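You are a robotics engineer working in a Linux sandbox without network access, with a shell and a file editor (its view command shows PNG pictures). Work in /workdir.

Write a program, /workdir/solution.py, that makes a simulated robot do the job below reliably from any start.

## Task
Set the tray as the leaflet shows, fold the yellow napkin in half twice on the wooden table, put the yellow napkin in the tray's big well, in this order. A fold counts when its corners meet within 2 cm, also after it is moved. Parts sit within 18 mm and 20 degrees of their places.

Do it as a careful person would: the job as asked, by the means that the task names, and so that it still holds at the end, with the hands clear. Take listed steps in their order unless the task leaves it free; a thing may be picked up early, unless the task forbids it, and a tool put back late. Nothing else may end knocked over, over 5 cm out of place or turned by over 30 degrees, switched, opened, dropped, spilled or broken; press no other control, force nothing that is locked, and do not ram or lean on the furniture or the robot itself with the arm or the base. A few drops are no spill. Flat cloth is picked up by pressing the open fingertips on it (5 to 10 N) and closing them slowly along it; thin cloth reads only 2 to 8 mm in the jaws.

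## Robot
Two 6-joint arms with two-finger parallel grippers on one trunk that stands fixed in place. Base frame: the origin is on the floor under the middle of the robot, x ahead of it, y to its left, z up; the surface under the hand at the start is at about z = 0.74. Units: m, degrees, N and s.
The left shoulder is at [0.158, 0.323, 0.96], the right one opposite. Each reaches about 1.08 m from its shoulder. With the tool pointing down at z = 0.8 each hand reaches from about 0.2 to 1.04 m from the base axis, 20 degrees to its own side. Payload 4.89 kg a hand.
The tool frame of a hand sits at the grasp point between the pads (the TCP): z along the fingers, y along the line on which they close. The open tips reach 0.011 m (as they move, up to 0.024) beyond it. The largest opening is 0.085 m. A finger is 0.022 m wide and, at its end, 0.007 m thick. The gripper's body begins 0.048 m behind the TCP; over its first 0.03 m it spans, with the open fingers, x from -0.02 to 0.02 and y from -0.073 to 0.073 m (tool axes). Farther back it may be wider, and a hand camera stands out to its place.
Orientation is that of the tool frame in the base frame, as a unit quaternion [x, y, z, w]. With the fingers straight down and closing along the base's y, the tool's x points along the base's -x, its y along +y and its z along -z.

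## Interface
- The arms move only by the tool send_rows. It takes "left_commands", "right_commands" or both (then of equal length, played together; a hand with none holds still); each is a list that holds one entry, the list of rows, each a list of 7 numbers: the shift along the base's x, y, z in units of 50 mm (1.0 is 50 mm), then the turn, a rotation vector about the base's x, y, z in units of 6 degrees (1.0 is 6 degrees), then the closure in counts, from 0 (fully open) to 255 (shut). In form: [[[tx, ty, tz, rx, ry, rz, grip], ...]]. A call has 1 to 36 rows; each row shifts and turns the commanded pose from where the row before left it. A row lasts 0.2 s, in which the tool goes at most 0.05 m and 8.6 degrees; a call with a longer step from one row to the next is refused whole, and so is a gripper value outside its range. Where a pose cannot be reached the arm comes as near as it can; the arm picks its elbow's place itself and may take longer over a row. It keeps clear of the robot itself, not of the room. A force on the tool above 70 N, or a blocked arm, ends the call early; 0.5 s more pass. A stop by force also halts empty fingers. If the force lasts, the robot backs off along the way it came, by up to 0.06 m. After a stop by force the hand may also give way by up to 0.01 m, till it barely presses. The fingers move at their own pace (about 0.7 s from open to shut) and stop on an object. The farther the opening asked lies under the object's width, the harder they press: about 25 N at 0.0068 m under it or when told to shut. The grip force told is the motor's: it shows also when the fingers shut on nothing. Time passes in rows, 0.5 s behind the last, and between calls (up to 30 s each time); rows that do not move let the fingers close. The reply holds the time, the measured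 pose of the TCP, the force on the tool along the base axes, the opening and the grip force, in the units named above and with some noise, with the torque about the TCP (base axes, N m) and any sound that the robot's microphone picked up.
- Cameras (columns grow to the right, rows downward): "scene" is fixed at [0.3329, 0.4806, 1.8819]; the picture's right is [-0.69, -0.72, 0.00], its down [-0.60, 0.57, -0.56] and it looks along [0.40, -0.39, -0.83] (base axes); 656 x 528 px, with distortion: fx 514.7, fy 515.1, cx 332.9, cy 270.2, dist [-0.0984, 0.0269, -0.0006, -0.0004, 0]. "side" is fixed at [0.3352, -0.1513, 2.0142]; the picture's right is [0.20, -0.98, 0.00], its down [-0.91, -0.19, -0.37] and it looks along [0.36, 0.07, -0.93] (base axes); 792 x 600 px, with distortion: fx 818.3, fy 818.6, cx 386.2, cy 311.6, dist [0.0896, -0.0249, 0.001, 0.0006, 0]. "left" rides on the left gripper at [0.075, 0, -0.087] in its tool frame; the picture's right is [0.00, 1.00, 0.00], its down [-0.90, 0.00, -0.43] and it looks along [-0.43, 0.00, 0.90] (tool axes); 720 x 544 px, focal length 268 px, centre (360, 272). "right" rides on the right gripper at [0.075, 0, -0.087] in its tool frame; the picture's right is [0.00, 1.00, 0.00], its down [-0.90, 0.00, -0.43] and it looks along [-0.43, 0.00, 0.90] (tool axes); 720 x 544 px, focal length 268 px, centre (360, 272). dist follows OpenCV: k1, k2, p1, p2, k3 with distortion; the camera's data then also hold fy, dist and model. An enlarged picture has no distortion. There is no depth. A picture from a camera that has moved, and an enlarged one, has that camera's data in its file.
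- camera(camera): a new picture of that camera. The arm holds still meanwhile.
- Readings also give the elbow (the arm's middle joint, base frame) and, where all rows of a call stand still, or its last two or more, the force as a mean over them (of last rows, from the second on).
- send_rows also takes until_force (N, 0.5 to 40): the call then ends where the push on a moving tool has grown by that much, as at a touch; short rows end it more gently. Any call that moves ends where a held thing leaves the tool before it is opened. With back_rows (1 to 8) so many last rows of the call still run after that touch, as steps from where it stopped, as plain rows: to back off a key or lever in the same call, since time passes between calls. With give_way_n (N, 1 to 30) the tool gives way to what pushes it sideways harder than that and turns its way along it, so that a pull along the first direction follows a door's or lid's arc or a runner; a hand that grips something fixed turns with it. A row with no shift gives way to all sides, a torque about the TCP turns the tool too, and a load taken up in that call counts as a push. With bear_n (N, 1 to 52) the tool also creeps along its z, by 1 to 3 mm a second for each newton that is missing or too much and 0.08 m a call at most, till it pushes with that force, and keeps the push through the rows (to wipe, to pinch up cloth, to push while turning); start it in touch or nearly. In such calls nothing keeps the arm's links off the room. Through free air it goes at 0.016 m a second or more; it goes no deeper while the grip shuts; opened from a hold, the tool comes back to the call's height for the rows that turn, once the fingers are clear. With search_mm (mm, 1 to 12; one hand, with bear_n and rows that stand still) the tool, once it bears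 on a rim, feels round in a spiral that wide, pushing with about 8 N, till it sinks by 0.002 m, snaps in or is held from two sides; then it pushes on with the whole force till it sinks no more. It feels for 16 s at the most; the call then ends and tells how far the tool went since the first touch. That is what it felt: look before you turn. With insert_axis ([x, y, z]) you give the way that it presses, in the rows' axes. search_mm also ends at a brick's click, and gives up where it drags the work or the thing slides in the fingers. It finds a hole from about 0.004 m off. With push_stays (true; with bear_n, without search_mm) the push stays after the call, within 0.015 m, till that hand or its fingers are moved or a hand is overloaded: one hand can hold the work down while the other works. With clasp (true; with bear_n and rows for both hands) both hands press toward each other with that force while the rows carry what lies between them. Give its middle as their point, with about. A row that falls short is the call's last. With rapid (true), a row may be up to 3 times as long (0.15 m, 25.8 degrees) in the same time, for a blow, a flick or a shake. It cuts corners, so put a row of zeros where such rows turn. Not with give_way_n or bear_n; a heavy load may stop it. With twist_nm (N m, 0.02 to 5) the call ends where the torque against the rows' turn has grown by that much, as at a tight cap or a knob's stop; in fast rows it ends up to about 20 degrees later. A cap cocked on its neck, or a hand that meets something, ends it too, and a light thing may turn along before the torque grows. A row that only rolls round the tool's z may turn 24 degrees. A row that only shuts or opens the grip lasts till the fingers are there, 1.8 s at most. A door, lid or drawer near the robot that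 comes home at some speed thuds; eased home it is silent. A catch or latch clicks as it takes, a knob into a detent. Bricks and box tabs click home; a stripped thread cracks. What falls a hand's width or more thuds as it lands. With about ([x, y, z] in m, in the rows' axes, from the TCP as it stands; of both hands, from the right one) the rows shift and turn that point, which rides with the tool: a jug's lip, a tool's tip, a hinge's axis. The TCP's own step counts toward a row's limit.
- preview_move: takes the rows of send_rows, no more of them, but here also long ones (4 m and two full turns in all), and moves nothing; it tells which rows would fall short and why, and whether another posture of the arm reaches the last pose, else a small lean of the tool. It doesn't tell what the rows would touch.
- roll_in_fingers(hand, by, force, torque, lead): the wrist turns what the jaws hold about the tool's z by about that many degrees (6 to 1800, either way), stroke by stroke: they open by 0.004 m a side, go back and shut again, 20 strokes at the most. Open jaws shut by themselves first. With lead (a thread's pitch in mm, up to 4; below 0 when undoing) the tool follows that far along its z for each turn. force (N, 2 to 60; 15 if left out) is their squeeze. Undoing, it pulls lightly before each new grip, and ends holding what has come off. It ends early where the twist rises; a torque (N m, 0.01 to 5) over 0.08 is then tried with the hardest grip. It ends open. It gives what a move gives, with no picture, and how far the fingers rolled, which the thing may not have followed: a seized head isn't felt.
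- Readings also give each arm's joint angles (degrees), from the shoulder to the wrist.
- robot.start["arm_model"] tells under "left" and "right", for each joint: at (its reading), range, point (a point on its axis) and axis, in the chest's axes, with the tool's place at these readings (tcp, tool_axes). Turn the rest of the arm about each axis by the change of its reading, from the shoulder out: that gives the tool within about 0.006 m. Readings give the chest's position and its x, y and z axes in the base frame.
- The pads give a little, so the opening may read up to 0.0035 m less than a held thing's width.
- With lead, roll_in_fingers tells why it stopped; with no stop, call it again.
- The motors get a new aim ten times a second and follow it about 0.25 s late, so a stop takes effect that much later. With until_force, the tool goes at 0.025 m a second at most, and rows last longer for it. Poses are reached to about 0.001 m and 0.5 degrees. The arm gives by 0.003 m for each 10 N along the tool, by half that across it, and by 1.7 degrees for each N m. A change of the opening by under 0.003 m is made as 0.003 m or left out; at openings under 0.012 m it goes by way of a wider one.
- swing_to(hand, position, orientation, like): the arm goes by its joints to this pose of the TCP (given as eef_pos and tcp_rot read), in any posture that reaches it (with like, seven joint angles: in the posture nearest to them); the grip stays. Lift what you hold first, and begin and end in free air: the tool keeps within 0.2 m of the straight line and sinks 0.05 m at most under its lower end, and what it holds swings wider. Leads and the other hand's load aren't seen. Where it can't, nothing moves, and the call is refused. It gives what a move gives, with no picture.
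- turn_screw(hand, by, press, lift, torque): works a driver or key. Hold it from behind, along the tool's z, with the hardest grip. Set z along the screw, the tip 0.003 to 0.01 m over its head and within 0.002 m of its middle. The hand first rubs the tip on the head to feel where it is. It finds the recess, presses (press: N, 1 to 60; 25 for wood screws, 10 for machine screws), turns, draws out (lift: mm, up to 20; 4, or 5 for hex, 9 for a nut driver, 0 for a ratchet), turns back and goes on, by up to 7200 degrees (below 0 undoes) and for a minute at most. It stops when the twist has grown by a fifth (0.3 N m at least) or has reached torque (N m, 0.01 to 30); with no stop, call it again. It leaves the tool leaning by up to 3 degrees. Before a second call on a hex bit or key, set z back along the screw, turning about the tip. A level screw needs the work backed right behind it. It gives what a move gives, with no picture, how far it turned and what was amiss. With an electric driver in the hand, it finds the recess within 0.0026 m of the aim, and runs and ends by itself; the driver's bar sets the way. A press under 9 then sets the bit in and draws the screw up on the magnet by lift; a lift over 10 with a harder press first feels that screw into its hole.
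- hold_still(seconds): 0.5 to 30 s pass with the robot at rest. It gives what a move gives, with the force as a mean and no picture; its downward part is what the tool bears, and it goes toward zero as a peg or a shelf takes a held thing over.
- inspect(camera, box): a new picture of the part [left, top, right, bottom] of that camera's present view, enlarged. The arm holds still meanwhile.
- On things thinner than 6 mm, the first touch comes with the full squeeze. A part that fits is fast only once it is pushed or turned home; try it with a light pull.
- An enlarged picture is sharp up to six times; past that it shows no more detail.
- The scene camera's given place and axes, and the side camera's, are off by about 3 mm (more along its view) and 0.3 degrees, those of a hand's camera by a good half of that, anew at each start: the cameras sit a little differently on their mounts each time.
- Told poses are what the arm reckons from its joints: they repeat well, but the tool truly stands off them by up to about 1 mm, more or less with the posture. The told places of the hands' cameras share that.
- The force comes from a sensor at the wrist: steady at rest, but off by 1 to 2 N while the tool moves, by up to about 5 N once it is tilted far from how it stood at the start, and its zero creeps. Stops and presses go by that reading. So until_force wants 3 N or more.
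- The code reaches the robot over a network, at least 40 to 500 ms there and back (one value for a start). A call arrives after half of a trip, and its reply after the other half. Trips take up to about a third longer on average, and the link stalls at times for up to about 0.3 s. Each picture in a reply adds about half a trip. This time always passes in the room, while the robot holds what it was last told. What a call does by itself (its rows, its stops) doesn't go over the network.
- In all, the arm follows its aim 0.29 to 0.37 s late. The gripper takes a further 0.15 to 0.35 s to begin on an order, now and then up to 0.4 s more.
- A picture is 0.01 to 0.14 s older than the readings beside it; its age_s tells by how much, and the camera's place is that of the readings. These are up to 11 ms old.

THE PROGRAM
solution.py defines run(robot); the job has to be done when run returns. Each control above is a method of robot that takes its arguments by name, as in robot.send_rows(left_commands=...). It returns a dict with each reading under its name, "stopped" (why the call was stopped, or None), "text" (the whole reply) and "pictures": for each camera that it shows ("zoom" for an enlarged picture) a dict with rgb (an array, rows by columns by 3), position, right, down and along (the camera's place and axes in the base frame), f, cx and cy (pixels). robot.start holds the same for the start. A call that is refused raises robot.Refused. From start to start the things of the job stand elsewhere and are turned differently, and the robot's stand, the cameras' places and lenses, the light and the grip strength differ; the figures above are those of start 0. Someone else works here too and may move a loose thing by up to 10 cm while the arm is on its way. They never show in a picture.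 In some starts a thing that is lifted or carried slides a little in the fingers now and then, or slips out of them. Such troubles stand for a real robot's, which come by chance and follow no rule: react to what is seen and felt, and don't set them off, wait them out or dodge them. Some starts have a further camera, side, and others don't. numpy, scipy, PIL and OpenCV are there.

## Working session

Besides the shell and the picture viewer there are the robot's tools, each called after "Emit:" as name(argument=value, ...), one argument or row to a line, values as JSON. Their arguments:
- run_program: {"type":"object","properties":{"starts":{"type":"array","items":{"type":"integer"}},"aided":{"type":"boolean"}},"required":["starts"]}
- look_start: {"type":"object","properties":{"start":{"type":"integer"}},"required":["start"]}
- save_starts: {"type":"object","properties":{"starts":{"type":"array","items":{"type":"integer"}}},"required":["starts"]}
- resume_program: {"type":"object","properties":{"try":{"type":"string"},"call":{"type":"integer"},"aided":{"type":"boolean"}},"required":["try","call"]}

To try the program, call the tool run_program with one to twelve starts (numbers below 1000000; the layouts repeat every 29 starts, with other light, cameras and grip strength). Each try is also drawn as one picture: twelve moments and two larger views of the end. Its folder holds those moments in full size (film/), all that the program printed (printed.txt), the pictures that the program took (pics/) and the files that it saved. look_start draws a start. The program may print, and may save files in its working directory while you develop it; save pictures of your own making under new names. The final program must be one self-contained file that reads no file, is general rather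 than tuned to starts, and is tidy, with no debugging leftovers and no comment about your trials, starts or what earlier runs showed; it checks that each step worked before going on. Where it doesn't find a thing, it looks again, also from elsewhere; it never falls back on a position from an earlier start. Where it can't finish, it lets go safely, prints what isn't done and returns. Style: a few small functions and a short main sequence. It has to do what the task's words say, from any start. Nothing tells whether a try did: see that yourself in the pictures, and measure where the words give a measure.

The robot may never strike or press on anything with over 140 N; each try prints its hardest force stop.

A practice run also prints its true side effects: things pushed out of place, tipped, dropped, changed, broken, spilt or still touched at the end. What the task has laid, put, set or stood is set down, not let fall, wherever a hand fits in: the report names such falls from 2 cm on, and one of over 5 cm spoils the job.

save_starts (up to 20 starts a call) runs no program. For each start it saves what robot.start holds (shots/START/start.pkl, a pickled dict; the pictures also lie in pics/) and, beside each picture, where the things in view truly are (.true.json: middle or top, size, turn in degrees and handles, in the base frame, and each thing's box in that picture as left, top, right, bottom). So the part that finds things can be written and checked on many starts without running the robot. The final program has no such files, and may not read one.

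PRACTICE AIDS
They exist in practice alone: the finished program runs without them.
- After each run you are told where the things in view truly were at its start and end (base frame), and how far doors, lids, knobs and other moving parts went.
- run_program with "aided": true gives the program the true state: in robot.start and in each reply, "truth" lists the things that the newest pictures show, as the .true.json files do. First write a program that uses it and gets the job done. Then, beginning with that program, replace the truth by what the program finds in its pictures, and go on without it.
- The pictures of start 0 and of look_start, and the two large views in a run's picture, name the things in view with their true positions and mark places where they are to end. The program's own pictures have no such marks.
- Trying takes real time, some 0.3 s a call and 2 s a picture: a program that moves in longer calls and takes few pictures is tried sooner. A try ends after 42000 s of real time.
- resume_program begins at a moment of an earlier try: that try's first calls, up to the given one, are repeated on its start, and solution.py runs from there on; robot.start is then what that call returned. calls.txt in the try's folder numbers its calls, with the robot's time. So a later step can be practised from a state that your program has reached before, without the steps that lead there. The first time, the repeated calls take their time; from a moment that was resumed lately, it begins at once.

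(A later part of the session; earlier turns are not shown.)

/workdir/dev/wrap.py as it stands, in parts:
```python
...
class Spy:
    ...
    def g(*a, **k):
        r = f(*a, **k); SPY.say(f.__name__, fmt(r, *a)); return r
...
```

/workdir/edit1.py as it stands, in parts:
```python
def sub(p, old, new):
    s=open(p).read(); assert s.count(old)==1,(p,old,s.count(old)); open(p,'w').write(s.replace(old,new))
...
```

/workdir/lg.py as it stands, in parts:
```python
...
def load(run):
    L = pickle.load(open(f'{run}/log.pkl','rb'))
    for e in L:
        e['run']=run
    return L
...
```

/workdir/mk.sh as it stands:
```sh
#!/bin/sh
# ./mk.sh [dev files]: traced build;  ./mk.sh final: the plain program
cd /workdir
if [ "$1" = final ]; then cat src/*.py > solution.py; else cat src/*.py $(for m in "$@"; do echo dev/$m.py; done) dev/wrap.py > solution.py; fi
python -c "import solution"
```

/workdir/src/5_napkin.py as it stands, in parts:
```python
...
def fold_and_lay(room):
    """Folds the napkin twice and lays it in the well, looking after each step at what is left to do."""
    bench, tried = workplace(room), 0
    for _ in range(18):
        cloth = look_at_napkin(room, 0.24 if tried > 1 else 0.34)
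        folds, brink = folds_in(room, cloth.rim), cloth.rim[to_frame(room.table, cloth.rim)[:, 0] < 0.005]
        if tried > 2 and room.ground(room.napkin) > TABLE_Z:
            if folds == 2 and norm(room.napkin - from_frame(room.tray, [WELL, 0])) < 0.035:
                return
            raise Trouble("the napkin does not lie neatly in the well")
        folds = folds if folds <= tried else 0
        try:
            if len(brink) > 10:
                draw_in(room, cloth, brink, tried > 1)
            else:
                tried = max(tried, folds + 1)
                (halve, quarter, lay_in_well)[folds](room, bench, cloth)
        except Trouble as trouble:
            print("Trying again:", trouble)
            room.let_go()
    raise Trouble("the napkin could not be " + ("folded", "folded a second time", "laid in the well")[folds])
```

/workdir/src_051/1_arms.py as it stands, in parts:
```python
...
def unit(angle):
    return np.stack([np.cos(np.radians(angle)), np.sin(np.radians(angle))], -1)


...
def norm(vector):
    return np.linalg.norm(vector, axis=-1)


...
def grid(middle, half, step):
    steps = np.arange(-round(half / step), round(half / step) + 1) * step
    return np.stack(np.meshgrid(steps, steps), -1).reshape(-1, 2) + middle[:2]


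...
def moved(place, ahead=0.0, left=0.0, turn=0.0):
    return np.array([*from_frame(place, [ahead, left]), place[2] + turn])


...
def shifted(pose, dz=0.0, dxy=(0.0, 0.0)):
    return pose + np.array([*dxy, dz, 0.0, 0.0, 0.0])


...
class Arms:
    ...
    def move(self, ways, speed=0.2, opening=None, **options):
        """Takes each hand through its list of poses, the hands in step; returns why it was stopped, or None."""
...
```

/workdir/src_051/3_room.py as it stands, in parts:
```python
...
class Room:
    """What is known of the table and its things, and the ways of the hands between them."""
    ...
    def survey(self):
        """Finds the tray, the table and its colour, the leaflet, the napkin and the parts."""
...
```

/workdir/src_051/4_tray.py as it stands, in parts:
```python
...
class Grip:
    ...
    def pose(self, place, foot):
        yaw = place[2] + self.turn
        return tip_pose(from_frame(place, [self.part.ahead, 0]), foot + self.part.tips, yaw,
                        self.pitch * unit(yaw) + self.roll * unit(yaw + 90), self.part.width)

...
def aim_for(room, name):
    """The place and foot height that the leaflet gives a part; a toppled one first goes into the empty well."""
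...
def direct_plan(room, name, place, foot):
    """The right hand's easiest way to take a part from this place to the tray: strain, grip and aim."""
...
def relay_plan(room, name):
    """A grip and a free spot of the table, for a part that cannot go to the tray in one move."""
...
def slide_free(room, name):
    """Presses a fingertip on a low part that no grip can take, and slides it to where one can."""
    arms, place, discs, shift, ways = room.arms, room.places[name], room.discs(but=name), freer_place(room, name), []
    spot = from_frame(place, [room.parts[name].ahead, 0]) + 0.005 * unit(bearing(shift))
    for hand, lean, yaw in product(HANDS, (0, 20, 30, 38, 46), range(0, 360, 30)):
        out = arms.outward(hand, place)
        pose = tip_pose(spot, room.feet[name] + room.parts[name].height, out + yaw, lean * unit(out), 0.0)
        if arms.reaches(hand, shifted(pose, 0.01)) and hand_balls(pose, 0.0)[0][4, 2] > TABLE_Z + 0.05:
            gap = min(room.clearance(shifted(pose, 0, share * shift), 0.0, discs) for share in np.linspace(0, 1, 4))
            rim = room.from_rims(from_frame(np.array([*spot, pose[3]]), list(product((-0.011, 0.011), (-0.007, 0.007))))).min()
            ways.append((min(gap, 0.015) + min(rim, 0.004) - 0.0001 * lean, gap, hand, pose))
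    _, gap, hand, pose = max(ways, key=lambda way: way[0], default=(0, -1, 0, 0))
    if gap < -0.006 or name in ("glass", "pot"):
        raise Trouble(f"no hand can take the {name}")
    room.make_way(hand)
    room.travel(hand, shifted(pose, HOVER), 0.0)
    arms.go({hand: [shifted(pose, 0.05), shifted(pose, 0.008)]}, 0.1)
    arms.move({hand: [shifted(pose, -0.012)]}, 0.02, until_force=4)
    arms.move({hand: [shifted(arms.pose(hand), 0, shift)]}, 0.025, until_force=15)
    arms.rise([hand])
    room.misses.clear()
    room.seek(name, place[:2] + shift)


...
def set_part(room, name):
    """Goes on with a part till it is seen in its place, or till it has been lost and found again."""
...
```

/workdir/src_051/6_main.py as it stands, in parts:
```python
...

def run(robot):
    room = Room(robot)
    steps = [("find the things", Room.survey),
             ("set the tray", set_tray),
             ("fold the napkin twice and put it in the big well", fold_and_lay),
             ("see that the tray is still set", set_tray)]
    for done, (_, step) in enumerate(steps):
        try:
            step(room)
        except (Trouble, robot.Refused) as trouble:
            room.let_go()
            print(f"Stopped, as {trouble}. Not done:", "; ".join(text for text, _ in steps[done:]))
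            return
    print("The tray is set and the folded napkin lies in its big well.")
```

View /workdir/pics/a.png

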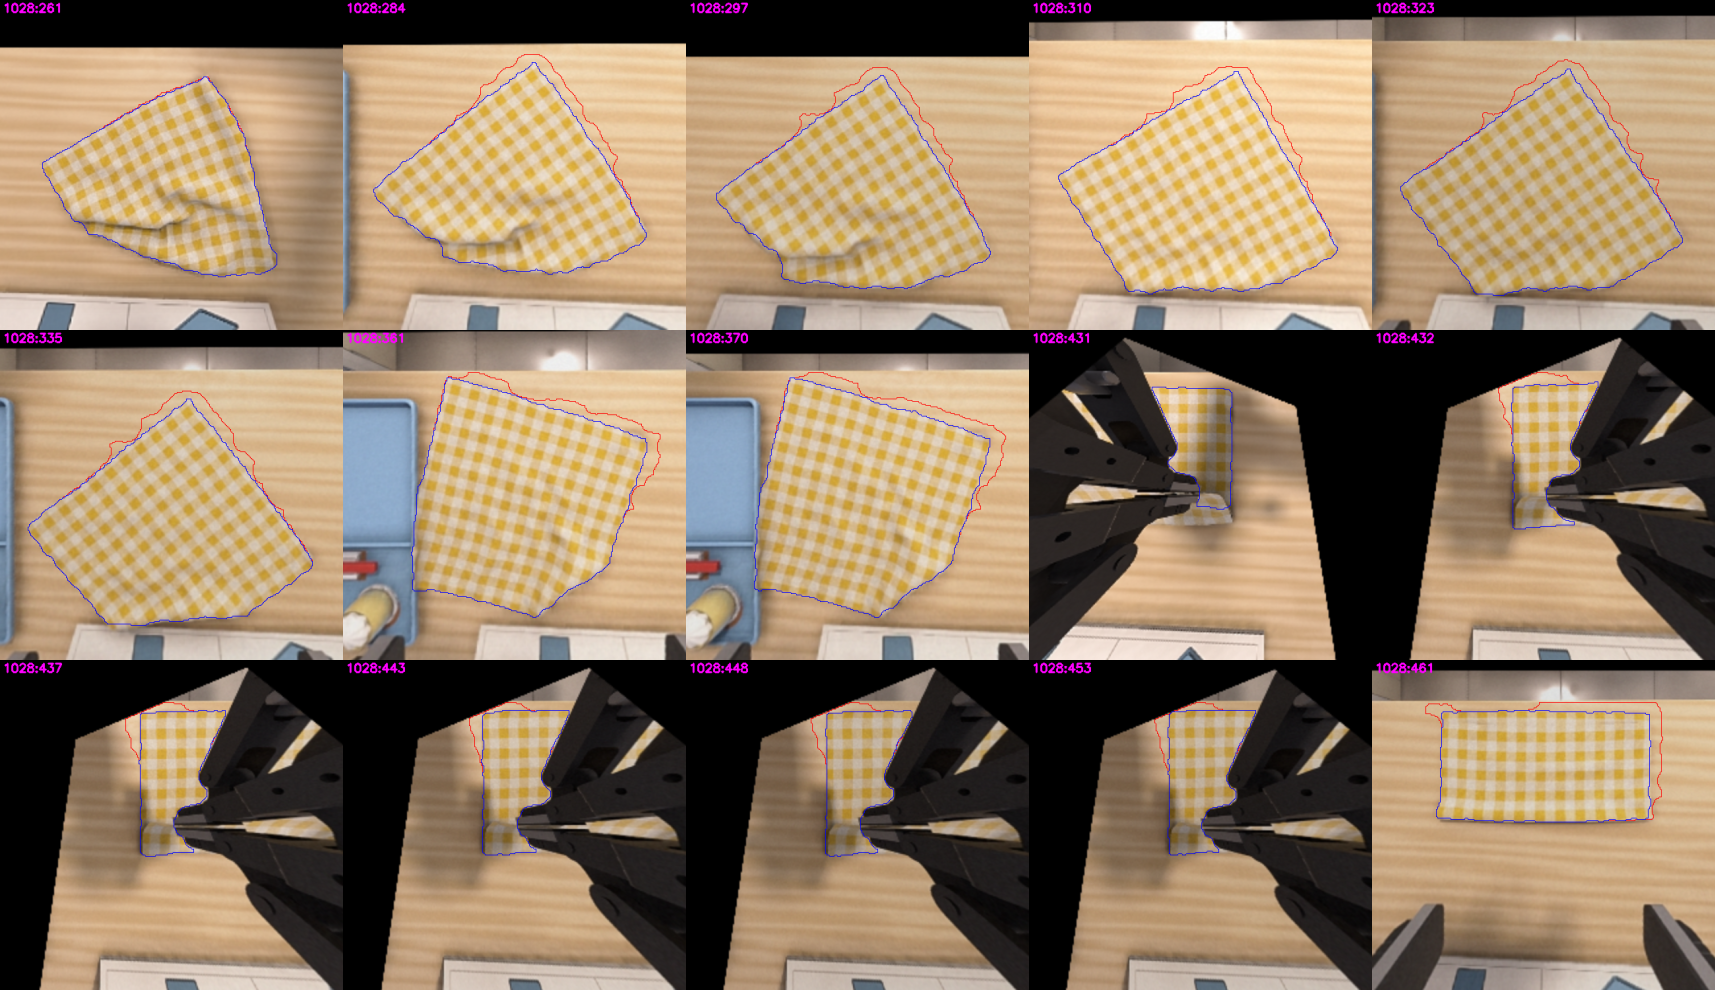

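```bash
cd /workdir && sed -i 's/for _ in range(18):/for _ in range(24):/' src/5_napkin.py && ./mk.sh final && cat > pl.py <<'E'
import numpy as np, glob, json, pickle, sys, solution as S
NAMES = dict(saucer='small saucer', glass='small pudding glass', pot='crumb pot', rest='spoon rest', lid='crumb pot lid', spoon='red sundae spoon')
def truth(s):
    T={}
    for f in glob.glob(f'shots/{s}/pics/*.true.json'):
        for t in json.load(open(f))['things']: T[t['name']]=t
    return T
def room_of(s):
    st=pickle.load(open(f'shots/{s}/start.pkl','rb')); room=S.Room(type('R',(),{'start':st})); T=truth(s)
    tb=T['wooden table']; room.table=S.moved(np.array([*tb['top'][:2],tb['yaw']+90]),-.2875-.01)
    room.tray=S.moved(np.array([*T["tray's big well"]['top'][:2],tb['yaw']+90]),.072)
    lf=T.get('tray leaflet'); room.leaflet=S.moved(np.array([*lf['centre'][:2],lf['yaw']+90]),-.092) if lf else S.moved(room.table,.397,.07)
    for n,f in NAMES.items():
        t=T[f]; room.places[n]=np.array([*(np.array(t['centre'][:2])-(.028*S.unit(t['yaw']) if n=='spoon' else 0)),t['yaw']]); room.feet[n]=.74
    c=np.array(T['yellow napkin']['centre'][:2]); g=S.grid(c,.09,.015); room.heap=g[S.norm(g-c)<.095]
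    return room
def plan_all(room):
    out=[]
    for n in S.SETTING:
        cost,grip,aim=S.direct_plan(room,n,room.places[n],.74); d=S.norm(room.places[n][:2]-room.arms.base['left'][:2])
        if cost>75:
            grip,aim=S.relay_plan(room,n); out.append(f'{n}:'+('NONE(%.2f)'%d if grip is None else f'{grip.hand[0]}{grip.pitch}'))
        room.places[n],room.feet[n]=S.aim_for(room,n); room.set_down.add(n)
    return out
if __name__=='__main__':
  for s in sorted((int(d.split('/')[-1]) for d in glob.glob('shots/*')),key=lambda s:(s%29,s)):
    try: room=room_of(s)
    except KeyError as e: print(s,'missing',e); continue
    print(s%29,s,room.places['rest'].round(2),*plan_all(room))
E
time python pl.py
```

```text
0 0 [  0.83   0.22 -71.  ] glass:l0 rest:l0 spoon:l0
0 406 [  0.83   0.22 -71.  ] glass:l0 rest:l0 spoon:l0
0 435 [  0.83   0.22 -71.  ] glass:l0 rest:l0 spoon:l0
1 1 [ 0.81  0.08 12.  ] saucer:l0 pot:l0 spoon:l0
1 407 [ 0.81  0.08 12.  ] saucer:l0 pot:l0 spoon:l0
1 436 [ 0.81  0.08 12.  ] saucer:l0 pot:l0 spoon:l0
2 2 [ 0.88  0.16 17.  ] saucer:l0 rest:l0 spoon:l0
2 408 [ 0.88  0.16 17.  ] saucer:l0 rest:l0 spoon:l0
2 437 [ 0.88  0.16 17.  ] saucer:l0 rest:l0 spoon:l0
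3 3 [  0.77  -0.34 125.  ]
3 409 [  0.77  -0.34 125.  ]
3 438 [  0.77  -0.34 125.  ]
4 4 [ 0.75  0.24 94.  ] glass:l0 lid:l0 spoon:l0
4 410 [ 0.75  0.24 94.  ] glass:l0 lid:l0 spoon:l0
4 439 [ 0.75  0.24 94.  ] glass:l0 lid:l0 spoon:l0
5 5 [  0.77   0.28 109.  ] saucer:l0 rest:l0 lid:l0 spoon:l0
5 411 [  0.77   0.28 109.  ] saucer:l0 rest:l0 lid:l0 spoon:l0
6 6 [   0.7     0.24 -160.  ] saucer:l0 glass:l0 lid:l0 spoon:l0
6 412 [   0.7     0.24 -160.  ] saucer:l0 glass:l0 lid:l0 spoon:l0
7 7 [  0.94   0.   150.  ] lid:l0 spoon:l0
7 413 [  0.94   0.   150.  ] lid:l0 spoon:l0
8 8 [ 0.85  0.11 95.  ] saucer:l10 glass:l0 spoon:l0
8 414 [ 0.85  0.11 95.  ] saucer:l10 glass:l0 spoon:l0
9 9 [   0.82    0.18 -115.  ] saucer:l10 pot:l0 rest:l0 lid:l0 spoon:l20
9 415 [   0.82    0.18 -115.  ] saucer:l10 pot:l0 rest:l0 lid:l0 spoon:l20
10 10 [ 0.78  0.15 42.  ] saucer:l20 glass:l0 rest:l0 lid:l0 spoon:l0
10 416 [ 0.78  0.15 42.  ] saucer:l20 glass:l0 rest:l0 lid:l0 spoon:l0
11 11 [ 1.08  0.32 -3.  ] pot:l0 rest:NONE(1.03) lid:l0 spoon:l0
11 417 [ 1.08  0.32 -3.  ] pot:l0 rest:NONE(1.03) lid:l0 spoon:l0
12 12 [ 0.82 -0.42 95.  ]
12 418 [ 0.82 -0.42 95.  ]
13 13 [   0.93   -0.11 -101.  ] saucer:l0 pot:l0 lid:l0
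13 419 [   0.93   -0.11 -101.  ] saucer:l0 pot:l0 lid:l0
14 14 [7.90e-01 1.50e-01 1.53e+02] glass:l0 spoon:l0
14 420 [7.90e-01 1.50e-01 1.53e+02] glass:l0 spoon:l0
15 15 [  0.81   0.17 -58.  ] saucer:l20 glass:l0 pot:l0 spoon:l0
15 421 [  0.81   0.17 -58.  ] saucer:l20 glass:l0 pot:l0 spoon:l0
16 16 [  0.75   0.24 -95.  ] pot:l0 spoon:l10
16 422 [  0.75   0.24 -95.  ] pot:l0 spoon:l10
17 17 [0.88 0.14 4.  ] rest:l0 lid:l0 spoon:l0
17 423 [0.88 0.14 4.  ] rest:l0 lid:l0 spoon:l0
18 18 [  0.86  -0.29 -54.  ] spoon:r20
18 424 [  0.86  -0.29 -54.  ] spoon:r20
19 19 [   0.71   -0.41 -170.  ]
19 425 [   0.71   -0.41 -170.  ]
20 426 [   0.83    0.22 -112.  ] saucer:l0 pot:l0 rest:l0 lid:l0 spoon:l0
21 427 [ 0.64  0.13 95.  ] glass:l0 pot:l0 lid:l0 spoon:l10
22 428 [   0.87    0.21 -140.  ] glass:l0 pot:l10 rest:l0 lid:l0 spoon:l32
23 400 [ 8.40e-01  9.00e-02 -1.14e+02] saucer:l10 pot:l0 spoon:l0
23 429 [ 8.40e-01  9.00e-02 -1.14e+02] saucer:l10 pot:l0 spoon:l0
24 401 [  0.89   0.28 132.  ] saucer:l0 pot:l0 rest:l0 lid:l0 spoon:l0
24 430 [  0.89   0.28 132.  ] saucer:l0 pot:l0 rest:l0 lid:l0 spoon:l0
25 402 [  0.79   0.2  -92.  ] saucer:l0 glass:l0 spoon:l0
25 431 [  0.79   0.2  -92.  ] saucer:l0 glass:l0 spoon:l0
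26 403 [0.94 0.18 3.  ] saucer:l0 rest:l10 lid:l0 spoon:l0
26 432 [0.94 0.18 3.  ] saucer:l0 rest:l10 lid:l0 spoon:l0
27 404 [ 8.30e-01  6.00e-02 -1.65e+02] saucer:l0 spoon:l0
27 433 [ 8.30e-01  6.00e-02 -1.65e+02] saucer:l0 spoon:l0
28 405 [  0.89   0.37 -68.  ] saucer:l0 glass:l0 rest:l0 spoon:l0
28 434 [  0.89   0.37 -68.  ] saucer:l0 glass:l0 rest:l0 spoon:l0
real	0m41.163s
user	0m39.880s
sys	0m0.316s
```

```bash
cd /workdir && ls dev; grep -n "rest" runs/037_start11/trace.txt | head -12 | cut -c1-200; python - <<'E'
from edit1 import *
sub('src/4_tray.py','''    arms.move({hand: [shifted(arms.pose(hand), 0, shift)]}, 0.025, until_force=15)
''','''    arms.move({hand: [shifted(arms.pose(hand), 0, shift)]}, 0.025, bear_n=5, until_force=15)
''')
open('dev/rest11.py','w').write('''

def run(robot):
    room = Room(robot)
    room.survey()
    set_part(room, "rest")
    print(room.places["rest"])
''')
E
./mk.sh rest11
```

```text
cl.py
core.py
e1.py
e10.py
e11.py
e2.py
e3.py
e4.py
e5.py
e6.py
e7.py
e8.py
e9.py
lib0.py
lib4.py
lib5.py
m1.py
m10.py
m11.py
m12.py
m13.py
m2.py
m3.py
m4.py
m5.py
m6.py
m7.py
m8.py
m9.py
napkin_026.py
napkin_sweep.py
vis.py
wrap.py
1:[9 17.2] survey tray [ 0.823 -0.318 -0.17 ] table [-0.22   0.322] 0.2 leaflet [0.168 0.394] glass err 2.4 saucer err 2.4 pot err 2.4 rest err 5.9/-1 lid err 1.5 spoon err 0.7/-1
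40:[92 190.0] seek rest state 0 foot 0.74 err 1.0/0 foot 0.74 tilt 0
41:[92 190.0] draw_nearer rest [  1.013   0.406 172.701]
43:[101 210.1] seek rest state 0 foot 0.74 err 1.0/0 foot 0.74 tilt 0
44:[101 210.1] draw_nearer rest [  1.006   0.406 172.701]
46:[110 230.3] seek rest state 0 foot 0.74 err 1.6/0 foot 0.74 tilt 0
47:[110 230.3] draw_nearer rest [  1.001   0.406 172.701]
49:[119 250.6] seek rest state 0 foot 0.74 err 1.0/-0 foot 0.74 tilt 0
50:[119 250.6] draw_nearer rest [ 0.993  0.406 -6.752]
51:[119 250.6] relay_plan rest left 90 10 -4 [ 6.71421557e-01 -1.15506595e-01  2.96458731e+02]
52:[121 255.8] sighted rest err 1.0/-0 foot 0.74 tilt 0 shift 0.0 score 0.94 foot 0.740
53:[123 258.2] sighted rest err 0.7/-0 foot 0.74 tilt 0 shift 1.5 score 0.81 foot 0.740
```

Emit:
run_program(
  starts=[1026],
  aided=true,
)

```text
start 1026: the program ran to its end; ended at 120 s after 60 calls; force stops 0; side effects: none; picture: runs/054_start1026/film.png
truly, at the start (base frame, m): small saucer middle [0.855, 0.151, 0.745], turned 163.0 degrees; small pudding glass middle [0.66, 0.266, 0.774], turned -67.0 degrees; crumb pot middle [0.889, 0.403, 0.757], turned 5.0 degrees; spoon rest middle [1.082, 0.323, 0.746], turned -3.0 degrees; crumb pot lid middle [0.772, 0.3, 0.753], turned 92.0 degrees; red sundae spoon middle [0.687, 0.386, 0.746], turned -160.0 degrees; yellow napkin middle [0.772, 0.051, 0.754], its own corners [[0.803, 0.065, 0.741], [0.85, 0.01, 0.745], [0.754, -0.043, 0.74], [0.691, 0.164, 0.741]], 34% lying open; wooden table top [0.897, 0.005, 0.74], turned -90.0 degrees; tray's big well top [0.753, -0.32, 0.745], turned -90.0 degrees; serving tray middle [0.825, -0.32, 0.749], turned -90.0 degrees
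truly, at the end (base frame, m): small saucer middle [0.855, 0.151, 0.745], turned 163.0 degrees; small pudding glass middle [0.66, 0.266, 0.774], turned -67.0 degrees; crumb pot middle [0.889, 0.403, 0.757], turned 5.0 degrees; spoon rest middle [0.887, -0.321, 0.751], turned 89.0 degrees; crumb pot lid middle [0.772, 0.3, 0.753], turned 92.0 degrees; red sundae spoon middle [0.687, 0.386, 0.746], turned -160.0 degrees; yellow napkin middle [0.772, 0.051, 0.754], its own corners [[0.803, 0.065, 0.741], [0.85, 0.01, 0.745], [0.754, -0.043, 0.74], [0.691, 0.164, 0.741]], 34% lying open; wooden table top [0.897, 0.005, 0.74], turned -90.0 degrees; tray's big well top [0.753, -0.32, 0.745], turned -90.0 degrees; serving tray middle [0.825, -0.32, 0.749], turned -90.0 degrees; tray leaflet middle [1.089, 0.075, 0.873], turned -90.0 degrees
[ 0.8836     -0.32125    87.97440272]
```

```bash
cd /workdir && ./mk.sh final && wc -l solution.py && python -c "import ast;ast.parse(open('solution.py').read())" && diff <(cat src_051/*.py) solution.py | head -120
```

```text
1356 solution.py
254a255
>             "pale": ramp(abs(cv2.GaussianBlur(yellow, (0, 0), 1) + 0.045), 0.055, 0.035),
748c749
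<     arms.move({hand: [shifted(arms.pose(hand), 0, shift)]}, 0.025, until_force=15)
---
>     arms.move({hand: [shifted(arms.pose(hand), 0, shift)]}, 0.025, bear_n=5, until_force=15)
958,959c959,963
<         checks = cv2.morphologyEx(np.uint8((view.at("checks", points) * seen > 0.5) & free), cv2.MORPH_OPEN, disc(3))
<         patch = np.uint8((view.at("cloth", points) * seen > 0.5) & free) & cv2.dilate(checks, disc(29)) | checks
---
>         checks, tinted, pale = (np.uint8((view.at(colour, points) * seen > 0.5) & free) for colour in ("checks", "cloth", "pale"))
>         checks = cv2.morphologyEx(checks, cv2.MORPH_OPEN, disc(3))
>         # A pale streak longer than a check is wood in a cool light; round it, that tone does not count as cloth.
>         streaks = cv2.dilate(cv2.erode(tinted & pale, np.ones((2, 13))), np.ones((81, 81)))
>         patch = np.uint8(tinted > (pale & streaks)) & cv2.dilate(checks, disc(29)) | checks
1317c1321
<     for _ in range(18):
---
>     for _ in range(24):
```

Emit:
run_program(
  starts=[1055,1057,1037,1025,1030],
)

```text
start 1055: the program ran to its end; ended at 699 s after 315 calls; force stops 0; side effects: none; picture: runs/055_start1055/film.png
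truly, at the start (base frame, m): small saucer middle [0.855, 0.151, 0.745], turned 163.0 degrees; small pudding glass middle [0.66, 0.266, 0.774], turned -67.0 degrees; crumb pot middle [0.889, 0.403, 0.757], turned 5.0 degrees; spoon rest middle [1.082, 0.323, 0.746], turned -3.0 degrees; crumb pot lid middle [0.772, 0.3, 0.753], turned 92.0 degrees; red sundae spoon middle [0.687, 0.386, 0.746], turned -160.0 degrees; yellow napkin middle [0.772, 0.051, 0.754], its own corners [[0.803, 0.065, 0.741], [0.85, 0.01, 0.745], [0.754, -0.043, 0.74], [0.691, 0.164, 0.741]], 34% lying open; wooden table top [0.898, 0.005, 0.74], turned -90.0 degrees; tray's big well top [0.753, -0.32, 0.745], turned -90.0 degrees; serving tray middle [0.825, -0.32, 0.749], turned -90.0 degrees
truly, at the end (base frame, m): small saucer middle [0.958, -0.27, 0.749], turned 120.0 degrees; small pudding glass middle [0.959, -0.27, 0.783], turned -97.0 degrees; crumb pot middle [0.955, -0.37, 0.762], turned -43.0 degrees; spoon rest middle [0.892, -0.321, 0.751], turned -90.0 degrees; crumb pot lid middle [0.954, -0.37, 0.787], turned 31.0 degrees; red sundae spoon middle [0.889, -0.338, 0.76], turned -90.0 degrees; yellow napkin middle [0.753, -0.319, 0.748], its own corners [[0.677, -0.246, 0.75], [0.679, -0.241, 0.748], [0.675, -0.243, 0.748], [0.684, -0.252, 0.75]], 25% lying open; wooden table top [0.898, 0.005, 0.74], turned -90.0 degrees; tray's big well top [0.753, -0.32, 0.745], turned -90.0 degrees; serving tray middle [0.825, -0.32, 0.749], turned -90.0 degrees; tray leaflet middle [1.089, 0.075, 0.873], turned -90.0 degrees
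The tray is set and the folded napkin lies in its big well.

start 1057: the program ran to its end; ended at 560 s after 279 calls; force stops 0; side effects: none; picture: runs/055_start1057/film.png
truly, at the start (base frame, m): small saucer middle [0.893, 0.141, 0.745], turned -80.0 degrees; small pudding glass middle [0.676, 0.157, 0.774], turned -18.0 degrees; crumb pot middle [0.674, 0.368, 0.757], turned -100.0 degrees; spoon rest middle [0.928, -0.113, 0.746], turned -101.0 degrees; crumb pot lid middle [0.867, 0.335, 0.753], turned -42.0 degrees; red sundae spoon middle [0.783, 0.154, 0.746], turned -107.0 degrees; yellow napkin middle [0.764, -0.091, 0.755], its own corners [[0.795, -0.072, 0.741], [0.845, -0.135, 0.747], [0.773, -0.17, 0.741], [0.668, 0.009, 0.741]], 34% lying open; wooden table top [0.897, -0.095, 0.74], turned -90.0 degrees; tray's big well top [0.753, -0.42, 0.745], turned -90.0 degrees; serving tray middle [0.825, -0.42, 0.749], turned -90.0 degrees
truly, at the end (base frame, m): small saucer middle [0.957, -0.365, 0.749], turned -156.0 degrees; small pudding glass middle [0.956, -0.365, 0.783], turned -63.0 degrees; crumb pot middle [0.955, -0.474, 0.762], turned -177.0 degrees; spoon rest middle [0.893, -0.423, 0.751], turned -90.0 degrees; crumb pot lid middle [0.954, -0.475, 0.787], turned -101.0 degrees; red sundae spoon middle [0.891, -0.442, 0.76], turned -90.0 degrees; yellow napkin middle [0.755, -0.424, 0.748], its own corners [[0.69, -0.346, 0.746], [0.691, -0.345, 0.746], [0.684, -0.352, 0.748], [0.684, -0.349, 0.746]], 25% lying open; wooden table top [0.897, -0.095, 0.74], turned -90.0 degrees; tray's big well top [0.753, -0.42, 0.745], turned -90.0 degrees; serving tray middle [0.825, -0.42, 0.749], turned -90.0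 degrees; tray leaflet middle [1.088, -0.011, 0.873], turned -93.0 degrees
The tray is set and the folded napkin lies in its big well.

start 1037: the program ran to its end; ended at 684 s after 349 calls; force stops 0; side effects: none; picture: runs/055_start1037/film.png
truly, at the start (base frame, m): small saucer middle [0.754, 0.204, 0.745], turned -108.0 degrees; small pudding glass middle [0.842, 0.31, 0.774], turned 105.0 degrees; crumb pot middle [0.974, 0.269, 0.757], turned 74.0 degrees; spoon rest middle [0.868, 0.214, 0.746], turned -140.0 degrees; crumb pot lid middle [0.841, 0.458, 0.753], turned -80.0 degrees; red sundae spoon middle [1.055, 0.404, 0.746], turned 61.0 degrees; yellow napkin middle [0.819, 0.002, 0.756], its own corners [[0.852, 0.021, 0.741], [0.902, -0.034, 0.741], [0.856, -0.113, 0.742], [0.69, 0.085, 0.742]], 36% lying open; wooden table top [0.947, 0.005, 0.74], turned -90.0 degrees; tray's big well top [0.803, -0.32, 0.745], turned -90.0 degrees; serving tray middle [0.875, -0.32, 0.749], turned -90.0 degrees
truly, at the end (base frame, m): small saucer middle [1.001, -0.27, 0.749], turned -138.0 degrees; small pudding glass middle [1.0, -0.271, 0.783], turned 75.0 degrees; crumb pot middle [1.008, -0.368, 0.762], turned 106.0 degrees; spoon rest middle [0.942, -0.32, 0.751], turned -90.0 degrees; crumb pot lid middle [1.008, -0.367, 0.787], turned -144.0 degrees; red sundae spoon middle [0.94, -0.34, 0.76], turned -90.0 degrees; yellow napkin middle [0.804, -0.321, 0.748], its own corners [[0.73, -0.246, 0.748], [0.73, -0.242, 0.747], [0.726, -0.242, 0.746], [0.738, -0.252, 0.751]], 25% lying open; wooden table top [0.947, 0.005, 0.74], turned -90.0 degrees; tray's big well top [0.803, -0.32, 0.745], turned -90.0 degrees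; serving tray middle [0.875, -0.32, 0.749], turned -90.0 degrees; tray leaflet middle [1.147, 0.053, 0.873], turned -91.0 degrees
The tray is set and the folded napkin lies in its big well.

start 1025: the program ran to its end; ended at 621 s after 313 calls; force stops 0; side effects: none; picture: runs/055_start1025/film.png
truly, at the start (base frame, m): small saucer middle [0.959, 0.057, 0.745], turned 146.0 degrees; small pudding glass middle [0.876, 0.355, 0.774], turned 4.0 degrees; crumb pot middle [0.704, 0.233, 0.757], turned 163.0 degrees; spoon rest middle [0.776, 0.151, 0.746], turned 42.0 degrees; crumb pot lid middle [0.765, 0.314, 0.753], turned 2.0 degrees; red sundae spoon middle [0.947, 0.271, 0.746], turned 0.0 degrees; yellow napkin middle [0.811, -0.113, 0.756], its own corners [[0.835, -0.087, 0.741], [0.876, -0.157, 0.742], [0.804, -0.232, 0.742], [0.748, -0.006, 0.741]], 31% lying open; wooden table top [0.947, -0.095, 0.74], turned -90.0 degrees; tray's big well top [0.803, -0.42, 0.745], turned -90.0 degrees; serving tray middle [0.875, -0.42, 0.749], turned -90.0 degrees
truly, at the end (base frame, m): small saucer middle [1.005, -0.37, 0.749], turned 102.0 degrees; small pudding glass middle [1.006, -0.369, 0.783], turned -56.0 degrees; crumb pot middle [1.003, -0.469, 0.762], turned 133.0 degrees; spoon rest middle [0.941, -0.42, 0.751], turned 90.0 degrees; crumb pot lid middle [1.002, -0.468, 0.787], turned -43.0 degrees; red sundae spoon middle [0.941, -0.437, 0.76], turned -90.0 degrees; yellow napkin middle [0.802, -0.419, 0.747], its own corners [[0.73, -0.341, 0.746], [0.735, -0.34, 0.745], [0.725, -0.35, 0.752], [0.726, -0.342, 0.747]], 26% lying open; wooden table top [0.947, -0.095, 0.74], turned -90.0 degrees; tray's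 big well top [0.803, -0.42, 0.745], turned -90.0 degrees; serving tray middle [0.875, -0.42, 0.749], turned -90.0 degrees; tray leaflet middle [1.139, -0.025, 0.873], turned -90.0 degrees
The tray is set and the folded napkin lies in its big well.

start 1030: the program ran to its end; ended at 571 s after 297 calls; force stops 0; side effects: none; picture: runs/055_start1030/film.png
truly, at the start (base frame, m): small saucer middle [1.032, 0.319, 0.745], turned -178.0 degrees; small pudding glass middle [0.921, 0.15, 0.774], turned -76.0 degrees; crumb pot middle [0.713, 0.365, 0.757], turned 63.0 degrees; spoon rest middle [0.814, 0.17, 0.746], turned -58.0 degrees; crumb pot lid middle [0.733, 0.241, 0.753], turned -80.0 degrees; red sundae spoon middle [0.921, 0.355, 0.746], turned -72.0 degrees; yellow napkin middle [0.806, -0.071, 0.754], its own corners [[0.842, -0.03, 0.741], [0.886, -0.108, 0.741], [0.812, -0.158, 0.741], [0.704, 0.016, 0.743]], 37% lying open; wooden table top [0.947, -0.045, 0.74], turned -90.0 degrees; tray's big well top [0.803, -0.37, 0.745], turned -90.0 degrees; serving tray middle [0.875, -0.37, 0.749], turned -90.0 degrees
truly, at the end (base frame, m): small saucer middle [1.008, -0.322, 0.749], turned 121.0 degrees; small pudding glass middle [1.008, -0.322, 0.783], turned -122.0 degrees; crumb pot middle [1.004, -0.42, 0.762], turned 21.0 degrees; spoon rest middle [0.941, -0.371, 0.751], turned -90.0 degrees; crumb pot lid middle [1.003, -0.42, 0.787], turned -125.0 degrees; red sundae spoon middle [0.942, -0.389, 0.76], turned -90.0 degrees; yellow napkin middle [0.802, -0.371, 0.748], its own corners [[0.728, -0.298, 0.748], [0.726, -0.289, 0.747], [0.72, -0.297, 0.746], [0.735, -0.302, 0.752]], 26% lying open; wooden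 table top [0.947, -0.045, 0.74], turned -90.0 degrees; tray's big well top [0.803, -0.37, 0.745], turned -90.0 degrees; serving tray middle [0.875, -0.37, 0.749], turned -90.0 degrees; tray leaflet middle [1.119, -0.007, 0.873], turned -84.0 degrees
The tray is set and the folded napkin lies in its big well.
```

View /workdir/runs/055_start1025/film.png

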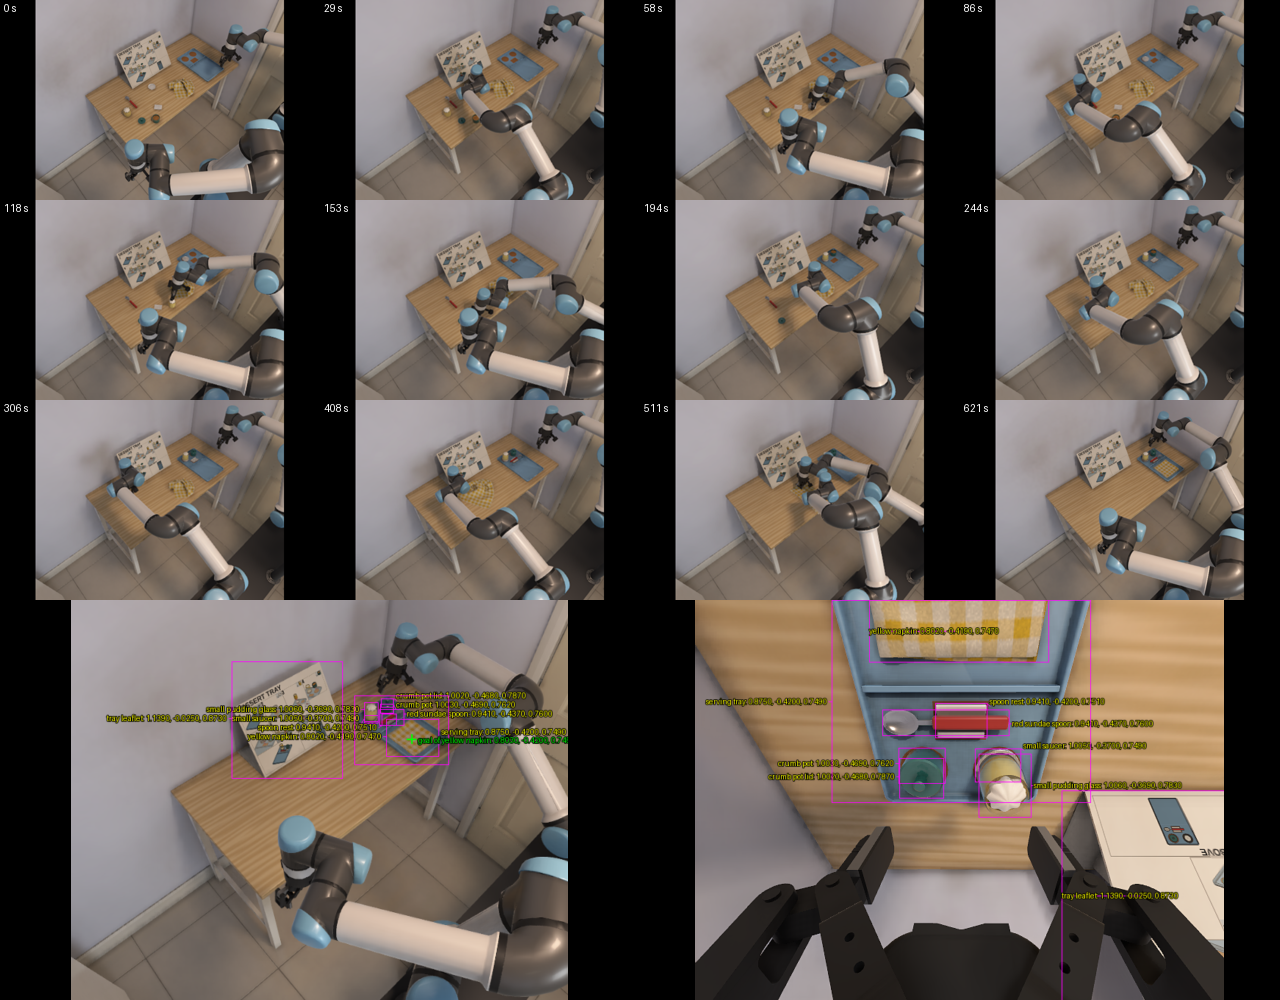

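```bash
cd /workdir && cp solution.py final_055.py && rm -rf src_055 && cp -r src src_055 && for d in runs/055_*; do echo $d; cat $d/printed.txt; done
```

```text
runs/055_start1025
The tray is set and the folded napkin lies in its big well.
runs/055_start1030
The tray is set and the folded napkin lies in its big well.
runs/055_start1037
The tray is set and the folded napkin lies in its big well.
runs/055_start1055
The tray is set and the folded napkin lies in its big well.
runs/055_start1057
The tray is set and the folded napkin lies in its big well.
```

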